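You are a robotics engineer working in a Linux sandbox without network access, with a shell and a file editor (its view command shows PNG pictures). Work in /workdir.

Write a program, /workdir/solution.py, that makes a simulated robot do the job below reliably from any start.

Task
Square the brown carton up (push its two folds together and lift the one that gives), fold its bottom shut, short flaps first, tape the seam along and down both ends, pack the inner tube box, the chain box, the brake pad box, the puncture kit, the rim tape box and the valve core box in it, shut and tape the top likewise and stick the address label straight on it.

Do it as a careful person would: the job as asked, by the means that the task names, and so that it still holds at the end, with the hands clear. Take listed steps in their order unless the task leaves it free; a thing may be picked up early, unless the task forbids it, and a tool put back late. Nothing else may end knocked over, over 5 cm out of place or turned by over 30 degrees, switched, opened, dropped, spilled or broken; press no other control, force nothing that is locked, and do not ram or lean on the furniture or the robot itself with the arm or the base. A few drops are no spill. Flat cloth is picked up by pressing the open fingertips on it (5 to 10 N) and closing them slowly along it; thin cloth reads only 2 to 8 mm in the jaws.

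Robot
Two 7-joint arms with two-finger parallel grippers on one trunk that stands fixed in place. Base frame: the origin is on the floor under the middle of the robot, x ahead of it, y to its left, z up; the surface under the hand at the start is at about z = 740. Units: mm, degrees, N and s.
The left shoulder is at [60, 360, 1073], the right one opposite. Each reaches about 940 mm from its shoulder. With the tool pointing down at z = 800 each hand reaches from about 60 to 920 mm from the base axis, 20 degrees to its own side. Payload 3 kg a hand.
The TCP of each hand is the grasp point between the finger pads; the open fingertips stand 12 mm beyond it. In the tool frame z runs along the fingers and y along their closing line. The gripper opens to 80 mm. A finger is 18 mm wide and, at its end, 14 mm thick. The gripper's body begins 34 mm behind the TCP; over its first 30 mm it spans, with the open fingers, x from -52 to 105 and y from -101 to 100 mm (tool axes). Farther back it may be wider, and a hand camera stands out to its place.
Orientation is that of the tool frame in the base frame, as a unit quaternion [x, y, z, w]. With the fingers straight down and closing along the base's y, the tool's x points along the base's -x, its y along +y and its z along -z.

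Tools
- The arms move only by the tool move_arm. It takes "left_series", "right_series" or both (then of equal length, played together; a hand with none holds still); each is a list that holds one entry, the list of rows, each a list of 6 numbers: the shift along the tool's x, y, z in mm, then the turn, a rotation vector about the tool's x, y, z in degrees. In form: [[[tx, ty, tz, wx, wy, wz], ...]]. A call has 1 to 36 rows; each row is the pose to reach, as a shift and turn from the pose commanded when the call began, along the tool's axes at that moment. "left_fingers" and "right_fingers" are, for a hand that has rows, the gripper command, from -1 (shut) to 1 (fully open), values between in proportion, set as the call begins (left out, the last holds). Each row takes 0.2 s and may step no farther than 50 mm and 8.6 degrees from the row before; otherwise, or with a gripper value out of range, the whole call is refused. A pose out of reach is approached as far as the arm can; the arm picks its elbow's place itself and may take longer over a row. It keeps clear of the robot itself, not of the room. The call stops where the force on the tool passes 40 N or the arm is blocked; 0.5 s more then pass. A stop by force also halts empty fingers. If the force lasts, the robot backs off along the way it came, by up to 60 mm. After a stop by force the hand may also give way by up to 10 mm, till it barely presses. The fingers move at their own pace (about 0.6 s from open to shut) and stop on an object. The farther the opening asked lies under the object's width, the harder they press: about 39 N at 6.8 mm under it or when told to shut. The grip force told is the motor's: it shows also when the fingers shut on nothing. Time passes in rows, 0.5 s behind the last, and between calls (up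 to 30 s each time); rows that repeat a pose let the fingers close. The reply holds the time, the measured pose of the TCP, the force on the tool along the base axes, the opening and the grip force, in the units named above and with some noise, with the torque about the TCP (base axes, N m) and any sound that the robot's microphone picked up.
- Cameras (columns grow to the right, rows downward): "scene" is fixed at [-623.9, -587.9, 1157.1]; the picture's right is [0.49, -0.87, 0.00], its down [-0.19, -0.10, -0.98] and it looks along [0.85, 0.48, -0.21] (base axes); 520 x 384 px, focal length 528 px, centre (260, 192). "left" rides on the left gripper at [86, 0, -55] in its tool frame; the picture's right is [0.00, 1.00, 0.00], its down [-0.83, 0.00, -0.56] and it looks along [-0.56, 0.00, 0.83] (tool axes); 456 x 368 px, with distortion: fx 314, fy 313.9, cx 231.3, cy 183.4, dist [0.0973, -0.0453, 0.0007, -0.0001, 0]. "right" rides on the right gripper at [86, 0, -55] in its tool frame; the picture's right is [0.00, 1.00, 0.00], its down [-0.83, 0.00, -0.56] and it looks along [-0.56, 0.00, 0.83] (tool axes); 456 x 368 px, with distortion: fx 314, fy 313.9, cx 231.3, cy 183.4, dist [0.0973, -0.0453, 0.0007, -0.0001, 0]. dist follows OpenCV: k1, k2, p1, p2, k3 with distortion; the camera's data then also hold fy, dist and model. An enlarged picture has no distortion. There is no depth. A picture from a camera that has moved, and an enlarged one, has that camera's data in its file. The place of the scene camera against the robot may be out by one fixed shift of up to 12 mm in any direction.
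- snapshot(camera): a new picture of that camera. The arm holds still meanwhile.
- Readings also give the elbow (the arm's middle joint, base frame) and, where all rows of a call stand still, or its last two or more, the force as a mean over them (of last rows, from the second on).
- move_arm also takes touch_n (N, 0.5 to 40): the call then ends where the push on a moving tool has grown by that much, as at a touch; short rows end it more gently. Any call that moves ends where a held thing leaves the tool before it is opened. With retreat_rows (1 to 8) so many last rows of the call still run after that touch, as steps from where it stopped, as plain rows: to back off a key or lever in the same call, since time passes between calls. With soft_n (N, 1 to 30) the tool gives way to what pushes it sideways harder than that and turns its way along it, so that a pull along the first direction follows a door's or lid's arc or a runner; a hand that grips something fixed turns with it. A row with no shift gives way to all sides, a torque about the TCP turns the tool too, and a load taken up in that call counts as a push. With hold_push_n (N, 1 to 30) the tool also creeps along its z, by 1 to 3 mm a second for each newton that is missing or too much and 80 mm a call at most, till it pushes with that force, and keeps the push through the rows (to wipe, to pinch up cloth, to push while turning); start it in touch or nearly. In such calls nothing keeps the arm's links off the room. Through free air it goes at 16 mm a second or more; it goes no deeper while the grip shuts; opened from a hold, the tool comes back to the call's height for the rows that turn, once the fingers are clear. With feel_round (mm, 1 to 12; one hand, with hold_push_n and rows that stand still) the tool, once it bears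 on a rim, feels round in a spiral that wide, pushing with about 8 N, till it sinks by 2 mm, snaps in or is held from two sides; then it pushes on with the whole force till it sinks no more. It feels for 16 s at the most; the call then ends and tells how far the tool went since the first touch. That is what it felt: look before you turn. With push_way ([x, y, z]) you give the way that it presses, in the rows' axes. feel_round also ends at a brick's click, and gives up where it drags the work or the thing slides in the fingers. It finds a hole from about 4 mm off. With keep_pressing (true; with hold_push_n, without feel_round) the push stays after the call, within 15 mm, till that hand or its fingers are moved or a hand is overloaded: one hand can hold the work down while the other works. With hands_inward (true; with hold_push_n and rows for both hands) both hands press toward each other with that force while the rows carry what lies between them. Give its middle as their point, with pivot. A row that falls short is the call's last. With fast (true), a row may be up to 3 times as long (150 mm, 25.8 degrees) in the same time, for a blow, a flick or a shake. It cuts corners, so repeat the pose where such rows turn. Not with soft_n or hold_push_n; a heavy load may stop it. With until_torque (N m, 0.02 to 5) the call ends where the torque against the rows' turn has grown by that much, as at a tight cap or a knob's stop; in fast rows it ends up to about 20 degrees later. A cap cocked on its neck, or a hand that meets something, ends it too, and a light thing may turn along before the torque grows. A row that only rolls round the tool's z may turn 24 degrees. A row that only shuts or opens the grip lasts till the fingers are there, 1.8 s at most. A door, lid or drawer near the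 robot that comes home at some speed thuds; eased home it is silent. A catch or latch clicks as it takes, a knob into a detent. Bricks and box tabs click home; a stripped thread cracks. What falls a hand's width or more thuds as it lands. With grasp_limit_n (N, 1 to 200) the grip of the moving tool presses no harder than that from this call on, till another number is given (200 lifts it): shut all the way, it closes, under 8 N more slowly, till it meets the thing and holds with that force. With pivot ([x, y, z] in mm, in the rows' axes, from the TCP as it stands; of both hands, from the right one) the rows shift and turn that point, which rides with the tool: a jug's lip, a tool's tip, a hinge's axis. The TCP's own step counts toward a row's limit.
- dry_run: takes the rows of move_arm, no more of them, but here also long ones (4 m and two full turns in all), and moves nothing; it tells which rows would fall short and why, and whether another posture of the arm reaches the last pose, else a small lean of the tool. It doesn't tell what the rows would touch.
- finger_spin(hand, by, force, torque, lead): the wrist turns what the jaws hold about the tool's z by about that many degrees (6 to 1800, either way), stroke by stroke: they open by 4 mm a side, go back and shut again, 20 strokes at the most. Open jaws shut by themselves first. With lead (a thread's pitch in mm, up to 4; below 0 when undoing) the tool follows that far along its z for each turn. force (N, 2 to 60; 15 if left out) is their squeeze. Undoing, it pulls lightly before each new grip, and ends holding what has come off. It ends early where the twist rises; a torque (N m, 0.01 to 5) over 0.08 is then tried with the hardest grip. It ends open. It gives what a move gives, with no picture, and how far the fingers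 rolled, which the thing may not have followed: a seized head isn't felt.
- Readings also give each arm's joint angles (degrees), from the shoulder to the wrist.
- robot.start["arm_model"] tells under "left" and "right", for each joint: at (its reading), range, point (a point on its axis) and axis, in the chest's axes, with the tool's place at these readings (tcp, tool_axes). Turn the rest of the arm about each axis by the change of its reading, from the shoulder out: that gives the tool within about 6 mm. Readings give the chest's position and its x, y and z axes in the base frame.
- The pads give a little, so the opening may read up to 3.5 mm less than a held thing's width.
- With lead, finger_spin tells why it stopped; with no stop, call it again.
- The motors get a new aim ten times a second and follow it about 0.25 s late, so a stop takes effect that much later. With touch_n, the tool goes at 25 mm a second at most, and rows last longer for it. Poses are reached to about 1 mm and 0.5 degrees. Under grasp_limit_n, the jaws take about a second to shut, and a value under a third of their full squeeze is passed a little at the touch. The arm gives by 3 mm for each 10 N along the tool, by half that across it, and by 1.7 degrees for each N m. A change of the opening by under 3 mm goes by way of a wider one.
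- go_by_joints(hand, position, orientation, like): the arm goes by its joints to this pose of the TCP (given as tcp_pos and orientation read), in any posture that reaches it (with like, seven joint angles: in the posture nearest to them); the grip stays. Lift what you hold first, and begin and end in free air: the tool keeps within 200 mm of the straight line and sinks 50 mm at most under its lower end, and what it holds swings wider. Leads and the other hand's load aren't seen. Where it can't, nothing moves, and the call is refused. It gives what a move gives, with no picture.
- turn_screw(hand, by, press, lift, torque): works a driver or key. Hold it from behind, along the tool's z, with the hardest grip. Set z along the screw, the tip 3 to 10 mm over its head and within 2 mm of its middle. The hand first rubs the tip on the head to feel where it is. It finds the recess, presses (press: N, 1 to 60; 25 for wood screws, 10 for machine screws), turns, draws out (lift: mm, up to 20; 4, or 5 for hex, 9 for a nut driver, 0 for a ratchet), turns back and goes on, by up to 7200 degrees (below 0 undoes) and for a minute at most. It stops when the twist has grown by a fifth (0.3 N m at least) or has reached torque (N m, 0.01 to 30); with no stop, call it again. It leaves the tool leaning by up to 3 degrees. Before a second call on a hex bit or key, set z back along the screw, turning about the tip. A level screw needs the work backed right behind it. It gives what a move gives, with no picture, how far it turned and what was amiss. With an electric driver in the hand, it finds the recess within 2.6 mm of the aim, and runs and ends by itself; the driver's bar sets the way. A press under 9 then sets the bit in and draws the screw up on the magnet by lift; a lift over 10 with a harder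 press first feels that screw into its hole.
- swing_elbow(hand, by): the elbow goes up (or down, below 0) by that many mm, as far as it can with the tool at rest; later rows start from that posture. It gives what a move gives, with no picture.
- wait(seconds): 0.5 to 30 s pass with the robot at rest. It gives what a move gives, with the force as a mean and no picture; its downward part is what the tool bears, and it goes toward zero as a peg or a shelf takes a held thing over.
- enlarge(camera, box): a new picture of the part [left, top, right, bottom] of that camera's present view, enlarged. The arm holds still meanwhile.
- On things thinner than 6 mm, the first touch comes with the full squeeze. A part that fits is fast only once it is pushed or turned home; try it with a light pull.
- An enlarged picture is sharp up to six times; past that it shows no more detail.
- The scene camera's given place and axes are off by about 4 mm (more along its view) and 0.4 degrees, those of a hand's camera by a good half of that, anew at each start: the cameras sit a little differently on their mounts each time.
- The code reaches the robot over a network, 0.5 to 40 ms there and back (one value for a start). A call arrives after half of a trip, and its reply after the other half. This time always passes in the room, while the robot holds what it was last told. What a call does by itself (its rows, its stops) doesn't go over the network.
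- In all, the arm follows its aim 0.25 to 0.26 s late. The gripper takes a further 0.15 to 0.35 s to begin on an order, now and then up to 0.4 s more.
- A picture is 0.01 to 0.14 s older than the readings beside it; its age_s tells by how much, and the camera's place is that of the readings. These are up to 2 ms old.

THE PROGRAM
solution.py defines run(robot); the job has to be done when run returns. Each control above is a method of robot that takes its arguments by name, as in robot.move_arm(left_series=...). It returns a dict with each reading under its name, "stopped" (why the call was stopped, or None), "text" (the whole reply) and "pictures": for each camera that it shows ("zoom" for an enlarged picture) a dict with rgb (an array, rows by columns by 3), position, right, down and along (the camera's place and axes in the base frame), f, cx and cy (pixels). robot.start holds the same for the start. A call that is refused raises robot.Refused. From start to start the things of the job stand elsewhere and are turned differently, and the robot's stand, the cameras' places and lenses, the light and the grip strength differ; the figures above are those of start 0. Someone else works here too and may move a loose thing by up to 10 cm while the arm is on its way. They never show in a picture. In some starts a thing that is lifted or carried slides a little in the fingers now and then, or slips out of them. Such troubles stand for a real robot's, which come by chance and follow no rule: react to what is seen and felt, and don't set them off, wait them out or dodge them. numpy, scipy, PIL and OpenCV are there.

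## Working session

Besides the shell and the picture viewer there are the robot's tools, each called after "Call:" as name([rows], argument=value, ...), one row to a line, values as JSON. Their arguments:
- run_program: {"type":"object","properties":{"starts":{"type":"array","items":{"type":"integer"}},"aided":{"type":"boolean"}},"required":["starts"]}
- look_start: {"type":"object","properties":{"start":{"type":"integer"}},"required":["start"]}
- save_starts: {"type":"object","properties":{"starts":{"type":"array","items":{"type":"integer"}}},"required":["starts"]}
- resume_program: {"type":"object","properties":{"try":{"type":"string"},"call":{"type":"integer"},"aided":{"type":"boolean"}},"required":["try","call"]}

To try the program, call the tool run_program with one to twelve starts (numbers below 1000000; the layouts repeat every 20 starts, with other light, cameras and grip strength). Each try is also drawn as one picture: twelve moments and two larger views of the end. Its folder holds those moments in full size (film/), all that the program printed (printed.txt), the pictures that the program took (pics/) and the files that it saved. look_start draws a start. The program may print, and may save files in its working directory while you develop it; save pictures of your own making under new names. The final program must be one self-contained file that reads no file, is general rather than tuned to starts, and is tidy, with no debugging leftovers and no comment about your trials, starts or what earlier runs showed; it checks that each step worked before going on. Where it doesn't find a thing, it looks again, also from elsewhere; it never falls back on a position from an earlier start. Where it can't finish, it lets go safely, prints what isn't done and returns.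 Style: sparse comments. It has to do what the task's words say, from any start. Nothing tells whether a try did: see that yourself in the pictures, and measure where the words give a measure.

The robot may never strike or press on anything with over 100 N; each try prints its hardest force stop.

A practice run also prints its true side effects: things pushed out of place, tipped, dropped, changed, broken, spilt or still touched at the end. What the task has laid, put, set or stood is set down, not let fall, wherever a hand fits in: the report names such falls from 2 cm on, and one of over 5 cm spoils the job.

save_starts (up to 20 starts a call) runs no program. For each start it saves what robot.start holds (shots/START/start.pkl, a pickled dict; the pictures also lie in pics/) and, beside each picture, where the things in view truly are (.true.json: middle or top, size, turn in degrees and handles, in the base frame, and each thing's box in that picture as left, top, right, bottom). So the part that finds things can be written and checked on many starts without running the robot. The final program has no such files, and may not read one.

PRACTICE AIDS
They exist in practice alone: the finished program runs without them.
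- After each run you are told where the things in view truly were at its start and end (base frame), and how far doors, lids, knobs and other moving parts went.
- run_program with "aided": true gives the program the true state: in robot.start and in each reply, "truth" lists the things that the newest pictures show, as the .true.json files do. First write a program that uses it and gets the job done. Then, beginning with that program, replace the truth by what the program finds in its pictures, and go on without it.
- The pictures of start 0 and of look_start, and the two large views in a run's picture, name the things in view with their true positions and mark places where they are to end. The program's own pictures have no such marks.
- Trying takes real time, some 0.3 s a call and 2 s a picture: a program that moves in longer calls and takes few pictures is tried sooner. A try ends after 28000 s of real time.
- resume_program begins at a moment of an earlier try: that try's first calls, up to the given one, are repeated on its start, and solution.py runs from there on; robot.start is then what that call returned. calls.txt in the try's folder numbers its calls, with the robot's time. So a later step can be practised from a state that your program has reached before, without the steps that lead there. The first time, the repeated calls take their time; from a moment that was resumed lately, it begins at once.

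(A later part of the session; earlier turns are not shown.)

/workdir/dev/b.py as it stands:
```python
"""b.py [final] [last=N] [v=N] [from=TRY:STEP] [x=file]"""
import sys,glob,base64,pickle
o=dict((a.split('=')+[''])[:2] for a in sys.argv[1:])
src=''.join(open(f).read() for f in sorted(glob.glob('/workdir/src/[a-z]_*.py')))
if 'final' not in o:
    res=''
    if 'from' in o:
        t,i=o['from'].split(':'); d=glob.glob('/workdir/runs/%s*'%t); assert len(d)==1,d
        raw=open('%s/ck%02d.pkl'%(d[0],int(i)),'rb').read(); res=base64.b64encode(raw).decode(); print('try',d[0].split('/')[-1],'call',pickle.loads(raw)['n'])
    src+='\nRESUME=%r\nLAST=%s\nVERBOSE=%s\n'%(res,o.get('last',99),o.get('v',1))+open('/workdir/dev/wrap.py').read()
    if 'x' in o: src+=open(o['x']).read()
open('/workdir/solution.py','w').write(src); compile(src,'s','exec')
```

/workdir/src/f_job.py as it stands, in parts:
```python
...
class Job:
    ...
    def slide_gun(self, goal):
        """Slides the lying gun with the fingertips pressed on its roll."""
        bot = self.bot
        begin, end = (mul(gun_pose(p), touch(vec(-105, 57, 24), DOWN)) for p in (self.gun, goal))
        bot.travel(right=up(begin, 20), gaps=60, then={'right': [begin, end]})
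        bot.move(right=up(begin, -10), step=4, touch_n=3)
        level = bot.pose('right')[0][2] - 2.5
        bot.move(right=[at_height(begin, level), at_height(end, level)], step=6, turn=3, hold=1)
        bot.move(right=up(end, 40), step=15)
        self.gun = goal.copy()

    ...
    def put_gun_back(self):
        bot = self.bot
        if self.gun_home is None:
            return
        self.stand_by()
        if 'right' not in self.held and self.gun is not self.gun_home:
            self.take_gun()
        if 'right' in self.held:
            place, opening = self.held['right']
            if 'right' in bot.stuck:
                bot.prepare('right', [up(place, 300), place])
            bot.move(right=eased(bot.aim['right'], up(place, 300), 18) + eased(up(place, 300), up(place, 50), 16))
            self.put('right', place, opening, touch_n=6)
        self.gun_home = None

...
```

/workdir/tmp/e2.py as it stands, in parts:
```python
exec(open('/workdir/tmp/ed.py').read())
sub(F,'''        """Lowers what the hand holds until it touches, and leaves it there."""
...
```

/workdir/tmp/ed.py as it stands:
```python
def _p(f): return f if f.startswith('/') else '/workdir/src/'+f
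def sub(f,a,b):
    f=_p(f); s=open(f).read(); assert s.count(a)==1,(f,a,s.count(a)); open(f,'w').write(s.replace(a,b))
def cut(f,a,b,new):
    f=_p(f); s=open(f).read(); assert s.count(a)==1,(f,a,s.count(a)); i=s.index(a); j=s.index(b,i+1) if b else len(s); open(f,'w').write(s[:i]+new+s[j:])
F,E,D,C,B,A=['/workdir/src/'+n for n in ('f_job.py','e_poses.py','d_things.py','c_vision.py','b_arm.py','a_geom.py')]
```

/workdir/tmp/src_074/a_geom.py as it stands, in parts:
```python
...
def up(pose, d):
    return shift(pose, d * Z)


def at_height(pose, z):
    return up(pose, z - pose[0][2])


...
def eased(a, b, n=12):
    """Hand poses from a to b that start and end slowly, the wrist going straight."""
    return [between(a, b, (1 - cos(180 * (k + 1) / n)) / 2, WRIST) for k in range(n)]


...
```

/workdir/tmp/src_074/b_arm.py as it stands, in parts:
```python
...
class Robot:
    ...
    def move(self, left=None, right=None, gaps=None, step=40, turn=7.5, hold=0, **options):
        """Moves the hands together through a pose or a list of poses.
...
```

Call:
resume_program(try="074_start65", call=131, aided=true)

```text
start 65: the program ran to its end; ended at 522 s after 183 calls; force stops 2, the hardest at 40 N; side effects: none; picture: runs/075_start65/film.png
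truly, at the start (base frame, mm): inner tube box middle [412.0, 304.0, 761.0], turned 0.0 degrees; brown carton inside top [623.0, 91.0, 818.0], turned 175.0 degrees; chain box middle [429.0, 430.0, 754.0], turned -27.0 degrees; brake pad box middle [334.0, 416.0, 755.0], turned -89.0 degrees; puncture kit middle [533.0, 291.0, 751.0], turned -79.0 degrees; rim tape box middle [613.0, 366.0, 752.0], turned -67.0 degrees; valve core box middle [750.0, 275.0, 752.0], turned 67.0 degrees; address label middle [434.0, -405.0, 815.0], turned -102.0 degrees; brown carton back top flap middle [463.0, -30.0, 751.0], turned to 0.0 degrees (shut 90.0, open 0.0); red tape gun middle [490.0, -250.0, 769.0], turned 1.0 degrees; brown carton front top flap middle [612.0, -42.0, 742.0], turned to 0.0 degrees (shut 90.0, open 0.0); brown carton left top flap middle [647.0, -41.0, 748.0], turned to 0.0 degrees (shut 90.0, open 0.0); brown carton right top flap middle [428.0, -23.0, 744.0], turned to -0.0 degrees (shut 90.0, open 0.0); brown carton back wall middle [470.0, 59.0, 751.0], turned to 178.0 degrees (shut 90.0, open 0.0); sprocket spacer middle [603.0, 505.0, 755.0], turned -90.0 degrees; brown carton left wall middle [654.0, 43.0, 748.0], turned to 2.0 degrees (shut 90.0, open 0.0)
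truly, at the end (base frame, mm): brown carton middle [459.0, 181.0, 866.0], turned -155.0 degrees; inner tube box middle [412.0, 304.0, 761.0], turned 0.0 degrees; brown carton inside top [491.0, 111.0, 911.0], turned -155.0 degrees; brake pad box middle [334.0, 416.0, 755.0], turned -89.0 degrees; puncture kit middle [533.0, 291.0, 751.0], turned -79.0 degrees; valve core box middle [750.0, 275.0, 752.0], turned 67.0 degrees; address label middle [434.0, -405.0, 815.0], turned -102.0 degrees; red tape gun middle [491.0, -259.0, 769.0], turned -1.0 degrees; label feeder middle [460.0, -410.0, 777.0], turned -102.0 degrees; brown carton front bottom flap middle [475.0, 146.0, 917.0], turned to 90.3 degrees (shut 90.0, open 0.0); brown carton left bottom flap middle [558.0, 142.0, 913.0], turned to 90.0 degrees (shut 90.0, open 0.0); brown carton back bottom flap middle [507.0, 75.0, 917.0], turned to 90.1 degrees (shut 90.0, open 0.0); brown carton right bottom flap middle [424.0, 80.0, 913.0], turned to 90.0 degrees (shut 90.0, open 0.0); brown carton left wall middle [593.0, 157.0, 866.0], turned to 89.5 degrees (shut 90.0, open 0.0); brown carton back wall middle [523.0, 41.0, 866.0], turned to 90.5 degrees (shut 90.0, open 0.0); brown carton back top flap middle [522.0, 41.0, 778.0], turned to 1.2 degrees (shut 90.0, open 0.0)
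truly, parts that move: brown carton back top flap turns from 90 (shut) to 0 (open) degrees: 0 at the start, -0.5 to 1.6 on the way, 1.2 at the end; brown carton front top flap turns from 90 (shut) to 0 (open) degrees: 0 at the start, 0 to 2 on the way, 1.2 at the end; brown carton left top flap turns from 90 (shut) to 0 (open) degrees: 0 at the start, 0 to 0 on the way, 0 at the end; brown carton right top flap turns from 90 (shut) to 0 (open) degrees: -0 at the start, -0 to -0 on the way, 0 at the end; brown carton back wall turns from 90 (shut) to 0 (open) degrees: 178 at the start, 45 to 178 on the way, 90.5 at the end; brown carton left wall turns from 90 (shut) to 0 (open) degrees: 2 at the start, 2 to 135 on the way, 89.5 at the end; brown carton back bottom flap turns from 90 (shut) to 0 (open) degrees: 0 at the start, 0 to 90.3 on the way, 90.1 at the end; brown carton front bottom flap turns from 90 (shut) to 0 (open) degrees: 0 at the start, 0 to 90.3 on the way, 90.3 at the end
tape: stopped in row 3 (right hand): the held thing left the tool; the commanded pose is now the measured one
put the tape gun back: stopped in row 3 (right hand): the force on the tool passed its limit at 40 N (the readings are from after the stop); the commanded pose is now the measured one
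```

```bash
cd /workdir; grep -v "^  choose\|^  R " runs/075_start65/log.txt | sed 's/  */ /g; s/\[ /[/g' | cut -c1-200 | grep -vE "move [0-9]+s r \[.*T\[.*\] $" | head -110
```

```text
 132 move 244s l [490 275 1136] F[-0.2 0.4 0.3] g80 
 133 move 247s r [509 -270 1044] F[-0.9 0.2 0.2] g49 [14, -16, 1, 142, -17, 50, 24] 
 134 move 249s r [509 -268 881] F[-1. -0.3 -0.2] g49 
 135 find_gun [682.8 -307.6 15.7 18.4 -18.5] err [-0. 0.9] 0.7 1.6s
 136 move 253s r [520 -324 1054] F[0. 0. -1.] g49 [11, -9, 3, 132, -28, 68, 5] 
 137 move 254s r [517 -323 922] F[-0.2 0.1 0.6] g49 
 138 find_gun [690.9 -305.4 15.9 15.3 -21.6] err [6.3 1.2] 0.9 1.5s
 139 move 258s r [526 -322 1064] F[0.1 1. 0. ] g49 
 140 move 259s r [524 -320 916] F[0.7 -0.4 -0.3] g49 
 141 find_gun [683.7 -306.3 16. 17.8 -18.1] err [0.7 1.6] 1.0 1.5s
 142 move 263s r [520 -321 1053] F[-0.3 0.7 0.6] g49 
 143 move 264s r [522 -321 920] F[-1.1 1. -0.2] g49 
 144 find_gun [683.8 -307.3 15.8 17.9 -18.8] err [0.7 0.8] 0.8 1.2s
 145 move 266s r [509 -323 860] F[0.1 -0.2 0.6] g49 
 146 move 269s r [507 -323 816] F[-1.2 -0.2 0.2] g49 
 147 move 270s r [507 -323 816] F[0.3 0.3 0.6] g30 
 148 move 271s r [520 -318 811] F[-0.3 -0.1 1. ] g30 
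 153 move 285s l [436 84 1033] F[-0.3 0.7 -0.5] g80 [15, -12, 21, 137, 5, 54, -123] 
 154 move 286s l [437 84 1013] F[0.1 0.8 0.3] g80 
 155 move 286s l [438 84 977] F[0. -0.7 -0.2] g80 
 156 move 288s l [437 83 966] F[-0.2 -0.3 0. ] g60 
 157 move 289s l [437 84 958] F[-1.7 0.1 5. ] g48 
 158 move 290s l [437 83 949] F[-0.6 -0.4 5.5] g38 
 159 move 292s l [438 83 931] F[-0.7 -0.2 9.2] g34 
 G droop 1.8 87 grip 28.1 [57. -1.8 -15.7]
 182 move 318s l [482 177 977] F[-0.1 -0.3 -0.6] g33 [14, -12, 6, 153, 85, 32, -119] 
 183 move 320s l [482 177 933] F[-1.4 -0.5 10.8] g50 
 206 SOUND ['heard: snap']
 209 move 357s l [483 179 1009] F[-0.1 0.3 0. ] g50 
 210 move 360s l [493 274 1136] F[-0.5 0.6 -0.2] g50 
 211 move 368s r [460 -269 899] F[0. -0.7 0.4] g0 [-16, -6, 32, 155, -30, 29, 40] 
 211 SOUND ['heard: thud']
 212 move 369s l [494 274 1136] F[1.1 -0.8 -0.2] g50 [-4, -22, 12, 132, 7, 70, -85] r [459 -268 876] F[1.3 -0.7 -1.7] g0 [-18, -1, 32, 155, -38, 27, 47] stopped in row 3 (right hand): the held thing l
PRINT tape: stopped in row 3 (right hand): the held thing left the tool; the commanded pose is now the measured one
 213 move 371s r [457 -262 1060] F[-0.1 0.3 -0.6] g0 [-5, -27, 24, 148, -8, 54, 19] 
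 214 move 372s l [493 276 1156] F[0.4 -0.4 -0.1] g50 
 215 move 376s l [491 274 1144] F[0.3 0.8 0.3] g80 [-3, -22, 12, 131, 7, 71, -84] r [493 -54 1144] F[0.2 0.5 0.3] g80 [15, -6, 19, 115, 4, 70, -58] 
 217 find_carton [492.1 109.9 25.3 1. 90. 90. 83.8 85.7] err [0.6 1.7] 0.3 | C[459.0, 181.0, 866.0] y-155.0 t90 bbf=90.1 bw=90.5 fbf=90.3 lbf=90 lw=89.5 rbf=90 rw=89.5 0.8s
 218 move 380s l [608 201 1100] F[-0.7 0.5 0.6] g80 [3, 4, 14, 110, 0, 68, -126] r [374 20 1100] F[0.3 -0.7 0. ] g80 [16, -14, 32, 128, 8, 62, 7] 
 219 go_b 382s r [374 21 1100] F[-0.6 -0.8 -0.3] g80 [49, -11, 2, 127, 0, 62, 13] 
 221 tape_contrast 0.26
 222 move 385s l [492 275 1142] F[-0.5 -0.4 -0.4] g80 [-2, -22, 11, 131, 6, 71, -84] r [494 -55 1144] F[-0.7 -0.2 -0.2] g80 [46, -6, -11, 115, 0, 70, -55] 
 224 find_carton [492.4 110. 25.3 1. 90. 90. 84.3 86.2] err [0.1 1.7] 0.3 | C[459.0, 181.0, 866.0] y-155.0 t90 bbf=90.1 bw=90.5 fbf=90.3 lbf=90 lw=89.5 rbf=90 rw=89.5 0.8s
 225 move 387s l [492 275 1136] F[-0.8 -0.4 -0.1] g80 
 226 move 388s l [492 276 1136] F[-0.1 -0.1 0.8] g80 
 227 move 391s r [458 -266 1046] F[0. 0.7 -0.3] g50 [26, -24, -7, 148, -25, 55, 32] 
 228 move 393s r [458 -266 882] F[-0.3 1. 0.6] g50 
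 229 find_gun [632.5 -298.3 16.9 0. 0. ] err [1.6 0.9] 0.9 0.3s
 230 move 395s r [463 -317 1045] F[-0.7 0.2 0.8] g50 
 231 move 396s r [463 -316 880] F[0. -0.2 0.2] g50 
 232 find_gun [631.7 -298.5 16.6 0. 0. ] err [0.8 1.4] 0.6 0.2s
 233 move 398s r [514 -273 1031] F[0.9 -0.4 -0.2] g60 
 234 move 400s r [513 -273 826] F[0. 0. 0.5] g60 
 235 move 402s l [492 275 1136] F[0. 0.5 0.4] g80 [-2, -22, 11, 132, 6, 70, -84] r [514 -274 806] F[0.1 -0.7 -0.1] g60 [31, 18, -18, 144, 16, 20, -18] stopped in row 8 (right hand): the force on the t
 236 move 404s l [492 276 1136] F[0.4 -0.9 -0.2] g80 [-2, -22, 11, 132, 6, 70, -84] r [516 -272 806] F[0.4 -0.2 -0.4] g60 [31, 19, -18, 143, 16, 20, -16] stopped in row 3 (right hand): the force on th
PRINT put the tape gun back: stopped in row 3 (right hand): the force on the tool passed its limit at 40 N (the readings are from after the stop); the commanded pose is now the measured one
 237 move 407s r [515 -272 1060] F[0.7 1. 0. ] g60 [33, -15, -21, 136, -6, 58, 0] 
 238 move 407s l [492 276 1156] F[0.3 -0.2 -0.7] g80 
 239 move 410s l [493 274 1144] F[-0.2 -0.2 -0.9] g80 [-2, -22, 11, 130, 6, 71, -84] r [491 -55 1146] F[0.1 -0.7 -0.8] g80 [49, -7, -13, 115, 0, 70, -55] 
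 241 find_carton [492.4 109.7 25.3 0.9 90. 90. 83.3 86.7] err [0.3 1.9] 0.3 | C[459.0, 181.0, 866.0] y-155.0 t90 bbf=90.1 bw=90.5 fbf=90.3 lbf=90 lw=89.5 rbf=90 rw=89.5 0.9s
 242 move 412s l [492 275 1136] F[-0.2 -0.3 -0.7] g80 
 243 move 415s r [462 -315 1047] F[-0.9 -0.2 0.5] g50 [25, -29, -14, 153, -29, 49, 13] 
 244 move 417s r [462 -313 878] F[-0.1 0.6 0.5] g50 
 245 find_gun [631.9 -298.4 16.5 0. 0. ] err [0. 0.7] 0.5 0.3s
 246 move 418s r [462 -316 881] F[0.1 0. 0.5] g50 
 247 find_gun [632.2 -298.6 16.5 0. 0. ] err [0.3 0.6] 0.5 0.3s
 248 move 420s r [514 -274 1032] F[-0.3 -0.4 0.3] g60 
 249 move 422s r [514 -273 826] F[1. -0.4 0.4] g60 
 250 move 424s l [492 275 1136] F[0.3 -0.1 0.4] g80 [-2, -22, 11, 131, 6, 70, -84] r [514 -274 806] F[-0.5 0.2 0.6] g60 [32, 18, -18, 144, 17, 19, -18] stopped in row 7 (right hand): the force on the 
 251 move 426s r [524 -243 806] F[-0.3 -2. 5.5] g60 
 252 move 427s r [525 -243 846] F[-0.3 0.8 -1.4] g60 
 253 move 429s r [463 -268 1047] F[0.5 0.5 0.5] g50 
 254 move 430s r [461 -269 882] F[-0.1 -0.4 0.8] g50 
 255 find_gun [631.6 -297.9 2.9 0. 0. ] err [0.4 1. ] 0.9 0.3s
 256 move 432s r [462 -273 881] F[0.5 -1.4 -0.3] g50 
 257 find_gun [631.6 -297.9 2.9 0. 0. ] err [0.3 0.9] 0.9 0.3s
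 258 move 433s r [454 -274 815] F[-0.9 0.1 -0.3] g50 
 259 move 435s r [455 -274 771] F[-0.1 -0.6 0.3] g50 
 260 move 437s r [455 -275 771] F[-0.2 0.1 -0.2] g30 
 261 move 438s r [468 -274 771] F[0.2 -0.6 -1. ] g30 
 262 move 440s r [468 -272 773] F[0.7 0.6 5.8] g25 
 267 move 455s l [492 275 1136] F[0. 1. 0.2] g80 [-2, -22, 11, 131, 6, 70, -84] r [462 -268 781] F[0.5 -0.2 -3.3] g22 T[-1 14 -4] [3, 18, 8, 148, -66, 21, 71] stopped in row 11 (right hand): the force
 268 move 457s r [462 -268 781] F[0.4 0.8 -0.3] g55 
 269 move 459s r [462 -268 892] F[0.2 -0.4 -0.5] g55 
== slide
 270 move 460s r [461 -267 880] F[-0.4 -0.4 -0.1] g50 
 271 find_gun [630.9 -305. -0.2 0. 0. ] err [0. 0.5] 0.8 0.3s
 272 move 461s r [463 -272 882] F[0.3 0. 0.1] g50 
 273 find_gun [631. -305.3 -0.3 0. 0. ] err [0.2 0.3] 0.7 0.3s
 274 move 463s r [526 -247 1033] F[0.1 -0.5 -0.1] g60 
 275 move 465s r [526 -247 826] F[-0.4 0.3 0.5] g60 
 276 move 467s l [492 275 1136] F[-0.3 -0.6 -0.8] g80 [-2, -22, 11, 131, 6, 70, -84] r [526 -247 807] F[0.1 0.6 -0.4] g60 [9, 19, 4, 141, -3, 20, 16] stopped in row 7 (right hand): the force on the to
 277 move 470s r [502 -308 806] F[0.1 2.2 6.5] g60 [2, 16, 4, 147, -3, 17, 6] 
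 278 move 471s r [501 -308 844] F[-0.1 -0.8 -0.2] g60 
 279 move 473s r [444 -335 1050] F[-0.1 -0.2 0.5] g50 
 280 move 474s r [442 -334 883] F[-0.6 0.8 -0.2] g50 
 281 find_gun [618.7 -346.5 0.6 0. 0. ] err [1.2 0.1] 0.6 0.3s
 282 move 476s r [451 -316 881] F[-0.4 0.2 -0.3] g50 
 283 find_gun [618.7 -346.7 0.5 0. 0. ] err [1.3 0.2] 0.5 0.3s
== retake
 284 move 477s l [492 275 1136] F[0.2 0.4 -0.4] g80 
 285 move 477s r [450 -315 881] F[-0.8 -0.4 0. ] g50 
 286 find_gun [618.4 -347.1 0.5 0. 0. ] err [1. -0.2] 0.5 0.3s
 287 move 478s r [450 -315 882] F[0. -0.3 -0.4] g50 
 288 find_gun [618.3 -347. 0.5 0. 0. ] err [0.9 -0.2] 0.5 0.2s
 289 move 481s r [514 -291 1031] F[-0.8 0.1 0.1] g60 
 290 move 482s r [514 -290 827] F[-0.4 0.1 -0.2] g60 
 291 move 484s l [492 275 1136] F[-1.1 -0.1 0.9] g80 [-2, -22, 11, 131, 6, 70, -84] r [514 -291 806] F[1. -0.3 -0.4] g60 [1, 17, 6, 144, -6, 19, 12] stopped in row 7 (right hand): the force on the too
 292 move 487s r [527 -248 806] F[0.3 -3.3 5.4] g60 [6, 19, 7, 141, -6, 20, 18] 
 293 move 488s r [526 -248 845] F[0. 1. -1.7] g60 
```

View /workdir/runs/075_start65/film.png

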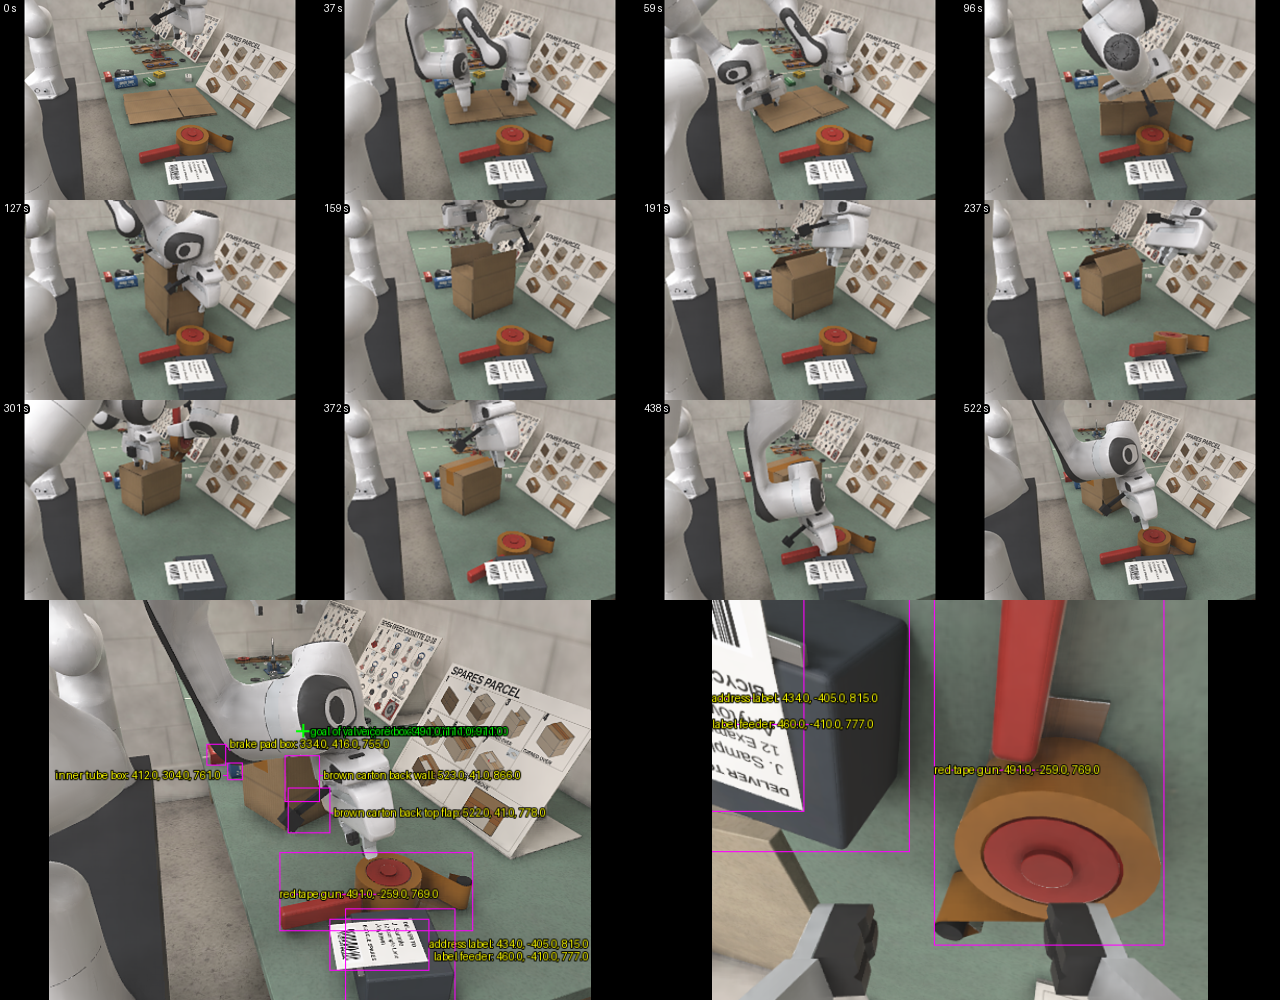

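```bash
cd /workdir; grep -E "^    (149|15[0-2]|20[5-9]|21[01]|26[2-7]) " runs/075_start65/log.txt | sed 's/  */ /g; s/\[ /[/g' | cut -c1-170; grep -E "^  R 20" runs/075_start65/log.txt; echo; for d in runs/07[34]_start*; do echo "$d $(grep -m1 -o 'grip [0-9.]*' $d/log.txt)"; grep -B3 -E "g(1[89]|2[0-9]) T.*stopped in row" $d/log.txt | grep -E "move .* r \[" | grep " T\[" | sed 's/.* r \[/   [/; s/  */ /g; s/\[ /[/g; s/\[-\?[0-9]*, .*\] *stopped in/ ST/; s/\[-\?[0-9]*, .*//' | cut -c1-62 | tr '\n' '|'; echo; done
```

```text
 149 move 273s r [520 -317 813] F[0.3 1.1 2. ] g22 T[-20 -7 4] 
 151 move 278s r [521 -321 1111] F[-0.3 -0.5 -3.3] g22 T[5 14 7] [4, 15, 4, 93, -7, 118, -8] 
 152 move 282s r [694 125 1148] F[-0.2 -0.3 -3.4] g22 T[3 -1 9] [17, 53, 13, 51, 72, 86, 78] 
 205 move 350s r [295 20 1004] F[-2.9 -2.2 -3.9] g22 T[18 2 64] 
 206 move 352s r [304 26 1010] F[-5.9 -3.2 0.5] g22 T[19 4 71] 
 206 SOUND ['heard: snap']
 207 move 353s r [283 16 1011] F[0.3 0.1 -4.6] g22 T[4 1 21] 
 208 move 356s r [314 31 1169] F[-0.9 0. -4.5] g22 T[3 -5 17] [18, -25, 15, 148, 93, 80, 37] 
 209 move 357s l [483 179 1009] F[-0.1 0.3 0. ] g50 
 210 move 360s l [493 274 1136] F[-0.5 0.6 -0.2] g50 
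 211 move 368s r [460 -269 899] F[0. -0.7 0.4] g0 [-16, -6, 32, 155, -30, 29, 40] 
 211 SOUND ['heard: thud']
 262 move 440s r [468 -272 773] F[0.7 0.6 5.8] g25 
 264 move 445s r [468 -272 1071] F[0.5 -1.3 -5.2] g22 T[5 15 7] [7, 8, 3, 108, 5, 110, 7] 
 265 move 452s r [463 -269 822] F[0.7 -0.5 -4.2] g22 T[5 20 -7] [1, 10, 11, 151, -55, 24, 61] 
 266 move 453s r [461 -268 819] F[-0.2 0.3 -4.2] g22 T[11 21 -5] 
 267 move 455s l [492 275 1136] F[0. 1. 0.2] g80 [-2, -22, 11, 131, 6, 70, -84] r [462 -268 781] F[0.5 -0.2 -3.3] g22 T[-1 14 -4] [3, 18, 8, 148, -66, 21, 71] stopped in 
  R 200 -123,-36 t56 n180 F-5.3,2.1 g-0.2 
  R 201 -123,-43 t56 n180 F-4.7,1.9 g-0.1 ~
  R 202 -122,-50 t56 n180 F-4.9,1.9 g-0.1 
  R 203 -122,-57 t56 n180 F-5.3,1.5 g-0.1 
  R 204 -122,-57 t48 n180 F-3.0,-0.1 g0.1 
  R 205 -121,-57 t44 n180 F-3.4,0.4 g0.1 
  R 206 -119,-57 t40 n180 F-6.2,5.1 g0.2 SNAP
  R 207 -144,-57 t40 n180 F0.2,-0.5 g0.2 
  R 208 -165,83 t20 n180 F-0.1,-0.0 g0.2 

runs/073_start41 grip 27.5
 [523 -342 860] F[-0.9 -0.3 -3.9] g22 T[8 21 -1] | [522 -342 823] F[-0.8 0.4 -4.2] g22 T[6 21 -2] | [520 -342 820] F[0.3 0.1 -4.2] g22 T[7 24 -2] | [521 -342 775] F[-0.1 -0.3 -3.9] g22 T[10 20 -4]  ST row 13 (| [525 -340 857] F[0. 0.5 -3.4] g22 T[10 23 -2] | [524 -340 819] F[0.4 -0.2 -3.7] g22 T[8 22 -2] | [523 -339 820] F[-0.3 0.4 -4.3] g22 T[7 22 -1] | [523 -340 773] F[-0.3 0.3 -3.8] g22 T[7 20 -2]  ST row 14 (ri|
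runs/073_start43 grip 30.9
 [554 -144 858] F[0.1 0.8 -3.8] g22 T[9 19 -4] | [553 -143 822] F[0.4 -0.7 -4.6] g22 T[11 24 -4] | [553 -146 820] F[0. 0.1 -4. ] g22 T[8 22 -5] | [552 -144 776] F[-0.6 0. -2.7] g22 T[2 9 -1]  ST row 13 (righ| [596 207 1026] F[0.3 0.7 4. ] g22 T[2 3 17] | [596 207 1026] F[-0.1 0.1 -1.3] g22 T[1 0 19]  ST row 7 (left| [550 -145 896] F[0.9 -0.2 -4.7] g22 T[10 20 -3] | [551 -144 820] F[0.8 -0.8 -3.6] g22 T[8 21 -5] | [550 -147 820] F[-0.4 0.2 -4.1] g22 T[4 20 -5] | [552 -146 774] F[-0.5 -0.1 -3.6] g22 T[6 26 -3]  ST row 13 (r| [553 -150 774] F[0.6 1.3 4.5] g24 T[-29 1 4] | [552 -151 1072] F[-0.6 0.2 -4. ] g22 T[5 8 5] | [674 158 1073] F[-1.8 1.7 -3.3] g22 T[2 -3 10]  ST row 19 (le| [548 -150 899] F[0.4 0.6 -4.7] g22 T[12 25 -6] | [548 -152 822] F[0.7 0.9 -5. ] g22 T[10 20 -5] | [548 -149 821] F[1. 0.6 -3.7] g22 T[8 26 -5] | [548 -148 779] F[0.4 -0.1 -2.2] g22 T[3 21 -4]  ST row 12 (ri| [557 -162 856] F[-0.6 -0.5 -3.3] g22 T[1 21 -6] | [557 -162 820] F[0.2 0.7 -3.8] g22 T[5 21 -5] | [556 -162 819] F[-0.3 -1. -4.1] g22 T[6 22 -3] | [556 -162 781] F[-0.1 0.1 -3.4] g22 T[-2 12 -3]  ST row 12 (r|
runs/073_start46 grip 20.5
 [526 -319 899] F[-0.9 1.2 -3.9] g22 T[8 17 -6] | [525 -319 822] F[0.2 -0.4 -3.8] g22 T[6 22 -5] | [525 -320 819] F[-0.3 -0.1 -3.9] g22 T[6 17 -11] | [526 -320 795] F[0.3 0. -3.9] g22 T[3 22 -4]  ST row 8 (right| [530 -315 856] F[0.3 0.9 -4.2] g22 T[9 25 -7] | [529 -314 821] F[-0.1 -0.2 -3.9] g22 T[8 20 -4] | [529 -314 820] F[-0.3 0.3 -4.3] g22 T[10 21 -4] | [528 -315 786] F[-0.5 -0.7 -3.7] g22 T[2 20 -5]  ST row 11 (r|
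runs/073_start50 grip 36.2
 [540 -244 857] F[-0.5 -0.3 -3.4] g22 T[10 21 -4] | [541 -244 820] F[-0.5 0.3 -4. ] g22 T[4 18 -4] | [540 -245 820] F[-0.2 0.1 -3.8] g22 T[6 21 -3] | [542 -244 776] F[0. 0.4 -1.9] g22 T[-1 24 -5]  ST row 13 (rig| [542 -247 859] F[0.2 0.6 -3.9] g22 T[6 20 -6] | [540 -248 822] F[-0.3 0.4 -4. ] g22 T[9 22 -4] | [541 -249 819] F[0.2 -0.1 -3.7] g22 T[8 23 -6] | [542 -249 776] F[0.2 0.3 -2.7] g22 T[5 22 -5]  ST row 13 (rig|
runs/073_start52 grip 22.8
 [406 -305 860] F[-0.5 0.5 -3.8] g22 T[7 19 -1] | [406 -306 822] F[-0.1 -0.1 -4. ] g22 T[6 22 -5] | [407 -306 819] F[-0.4 0.1 -3.6] g22 T[6 20 -1] | [408 -306 780] F[0.6 -0.5 -4.8] g22 T[6 19 -1]  ST row 12 (ri| [404 -310 990] F[0.3 -0.2 -4.8] g22 T[6 22 -1] | [409 -307 819] F[-0.4 0. -4.4] g22 T[8 21 -2] | [410 -307 774] F[0.1 -0.2 -1.8] g22 T[4 6 2]  ST row 14 (righ|
runs/073_start53 grip 20.3
 [531 -205 859] F[-0.1 -0.5 -3.3] g22 T[4 19 -5] | [531 -205 821] F[0.2 -0.2 -4.7] g22 T[5 23 -5] | [529 -205 820] F[-0.5 -0.9 -4. ] g22 T[8 24 -5] | [529 -204 788] F[-1.2 -0.5 -1.2] g22 T[-13 4 -1]  ST row 10 (| [526 -206 900] F[1.3 0.5 -4. ] g22 T[11 23 -5] | [526 -207 824] F[0.1 0.2 -4. ] g22 T[6 23 -5] | [528 -206 819] F[0.7 0.8 -4.3] g22 T[9 19 -4] | [529 -206 784] F[0.3 0.5 -2.5] g22 T[-8 9 -2]  ST row 11 (rig| [529 -211 897] F[-0.1 0. -4.9] g22 T[6 16 -4] | [529 -212 820] F[-0.5 0. -4.5] g22 T[8 22 -6] | [529 -212 820] F[-0.2 -0.3 -4.3] g22 T[4 22 -4] | [529 -213 790] F[-1. -0.5 -4.4] g22 T[6 25 -4]  ST row 10 (ri|
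runs/073_start54 grip 27.0
 [490 -345 1075] F[0.5 -0.2 -4.8] g22 T[10 22 -7] | [491 -345 817] F[-1.3 -0.2 -4.2] g22 T[10 24 -5] | [491 -346 781] F[-0.3 0.2 -4. ] g22 T[9 20 -6]  ST row 12 (ri| [493 -348 898] F[0.7 -0.4 -3.9] g22 T[8 23 -3] | [492 -349 821] F[0.3 -0.2 -4.8] g22 T[4 17 -5] | [491 -349 819] F[0. 0.7 -3.7] g22 T[7 22 -7] | [492 -349 786] F[-0.2 0.6 -1.9] g22 T[-5 13 -2]  ST row 11 (r|
runs/073_start55 grip 32.9
 [448 -313 1073] F[0.5 -0.7 -5.2] g22 T[10 23 -3] | [446 -311 820] F[0.3 0.7 -4.3] g22 T[6 24 -3] | [445 -310 780] F[0.3 1.2 -2.5] g22 T[-3 12 1]  ST row 12 (rig| [442 -317 998] F[0.5 -0.4 -4.8] g22 T[6 23 -5] | [445 -316 820] F[-0.2 0.1 -3.6] g22 T[4 22 -6] | [445 -317 779] F[-0.6 -0.4 -2.8] g22 T[1 16 -3]  ST row 13 (r|
runs/074_start56 grip 36.8
 [635 -313 897] F[0.1 -0.7 -4.4] g22 T[6 21 -4] | [635 -313 820] F[-1.6 0.4 -3.4] g22 T[6 19 -1] | [636 -314 820] F[-0.2 0.1 -4.3] g22 T[10 24 -2] | [637 -313 779] F[-0.4 -0.2 -4.4] g22 T[6 23 -6]  ST row 13 (r| [639 -312 899] F[0. 0.3 -4.4] g22 T[5 17 -4] | [639 -313 822] F[-0.5 0.9 -4. ] g22 T[7 20 -3] | [639 -312 820] F[-0.1 0.1 -4.4] g22 T[6 25 -7] | [640 -312 780] F[0.5 -0.5 -3.7] g22 T[1 22 -4]  ST row 13 (ri|
runs/074_start57 grip 22.1
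 [511 -240 900] F[0.9 -0.1 -3.6] g22 T[8 19 -8] | [513 -240 822] F[0. 1. -4.] g22 T[11 18 -4] | [512 -240 820] F[-0.2 -0.9 -3.3] g22 T[6 23 -4] | [513 -241 787] F[-0.6 -0.3 -3. ] g22 T[6 18 -3]  ST row 10 (r| [516 -227 856] F[0.4 -0.5 -4. ] g22 T[9 24 -4] | [516 -226 820] F[-0.3 -0.8 -3.9] g22 T[9 20 0] | [514 -226 820] F[0. -0.8 -4.5] g22 T[7 20 -3] | [515 -226 774] F[-0.2 0.5 -1.6] g22 T[-8 -10 -6]  ST row 14 (|
runs/074_start58 grip 20.1
 [602 -157 898] F[-0.4 -0.3 -3.6] g22 T[10 21 -6] | [601 -157 821] F[0.1 -0.2 -4.6] g22 T[8 22 -4] | [603 -157 820] F[0.1 0.4 -4.1] g22 T[8 24 -5] | [602 -158 785] F[0.4 -0.1 -2.2] g22 T[-8 5 0]  ST row 11 (rig| [601 -158 899] F[-0.2 -1. -4.2] g22 T[4 24 -8] | [600 -159 821] F[0.1 0.6 -4.5] g22 T[6 23 -4] | [601 -162 820] F[0.3 0. -3.6] g22 T[5 21 -8] | [601 -163 789] F[0. 0. -3.9] g22 T[3 26 -5]  ST row 10 (right|
runs/074_start59 grip 24.1
 [466 -338 831] F[-0.8 0.5 -3.9] g22 T[6 22 -2] | [467 -338 821] F[0.1 0.3 -4.1] g22 T[7 24 -4] | [467 -338 820] F[0.1 0.5 -3.3] g22 T[9 21 -1] | [467 -338 773] F[0.9 1.2 -1.5] g22 T[-8 21 -1]  ST row 14 (ri| [468 -338 822] F[0.5 0.1 -3.8] g22 T[8 22 -5] | [469 -340 992] F[-0.5 0.4 -3.7] g22 T[13 22 -3] | [469 -337 819] F[-0.4 -0.1 -3.7] g22 T[12 24 -3] | [470 -337 775] F[0.2 -0.4 -4.3] g22 T[5 20 2]  ST row 13 (rig|
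runs/074_start60 grip 21.2
 [464 -216 898] F[-1.1 0. -4.2] g22 T[6 23 -5] | [464 -215 821] F[-0.4 0.8 -3.4] g22 T[5 23 -2] | [464 -214 820] F[-0.4 0.3 -4.3] g22 T[9 22 -4] | [464 -214 784] F[-0.7 -0.5 -1.1] g22 T[-1 7 1]  ST row 11 (ri| [462 -220 898] F[-0.2 0.8 -3.4] g22 T[5 20 -6] | [462 -220 821] F[-1.6 -0.3 -3.3] g22 T[6 18 -6] | [462 -219 820] F[0.4 0.8 -4.3] g22 T[7 24 -4] | [461 -219 786] F[0. -0.6 -3.5] g22 T[5 21 -7]  ST row 10 (rig|
runs/074_start62 grip 29.7
 [420 -271 897] F[-0.9 -0.4 -3.6] g22 T[9 17 -9] | [420 -272 820] F[0.8 -0.5 -4.1] g22 T[8 23 -10] | [421 -272 820] F[0.2 0.4 -4.2] g22 T[6 21 -9] | [420 -272 781] F[0.1 -0.7 -3.9] g22 T[5 22 -8]  ST row 12 (ri|
runs/074_start64 

runs/074_start65 
```

```bash
cd /workdir; cat > tmp/e3.py <<'EOF'
exec(open('/workdir/tmp/ed.py').read())
sub(F,'''            bot.move(right=eased(bot.aim['right'], up(place, 300), 18) + eased(up(place, 300), up(place, 50), 16))
''','''            for dz in (300, 50):
                bot.move(right=eased(bot.aim['right'], up(place, dz), 18))
''')
sub(F,'''        bot.move(right=[at_height(begin, level), at_height(end, level)], step=6, turn=3, hold=1)
''','''        for pose in (begin, end):
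            bot.move(right=at_height(pose, level), step=4, turn=2, hold=2)
''')
EOF
python3 tmp/e3.py; python3 dev/b.py; rm -rf tmp/src_076; cp -r src tmp/src_076
```

```text
(no output)
```

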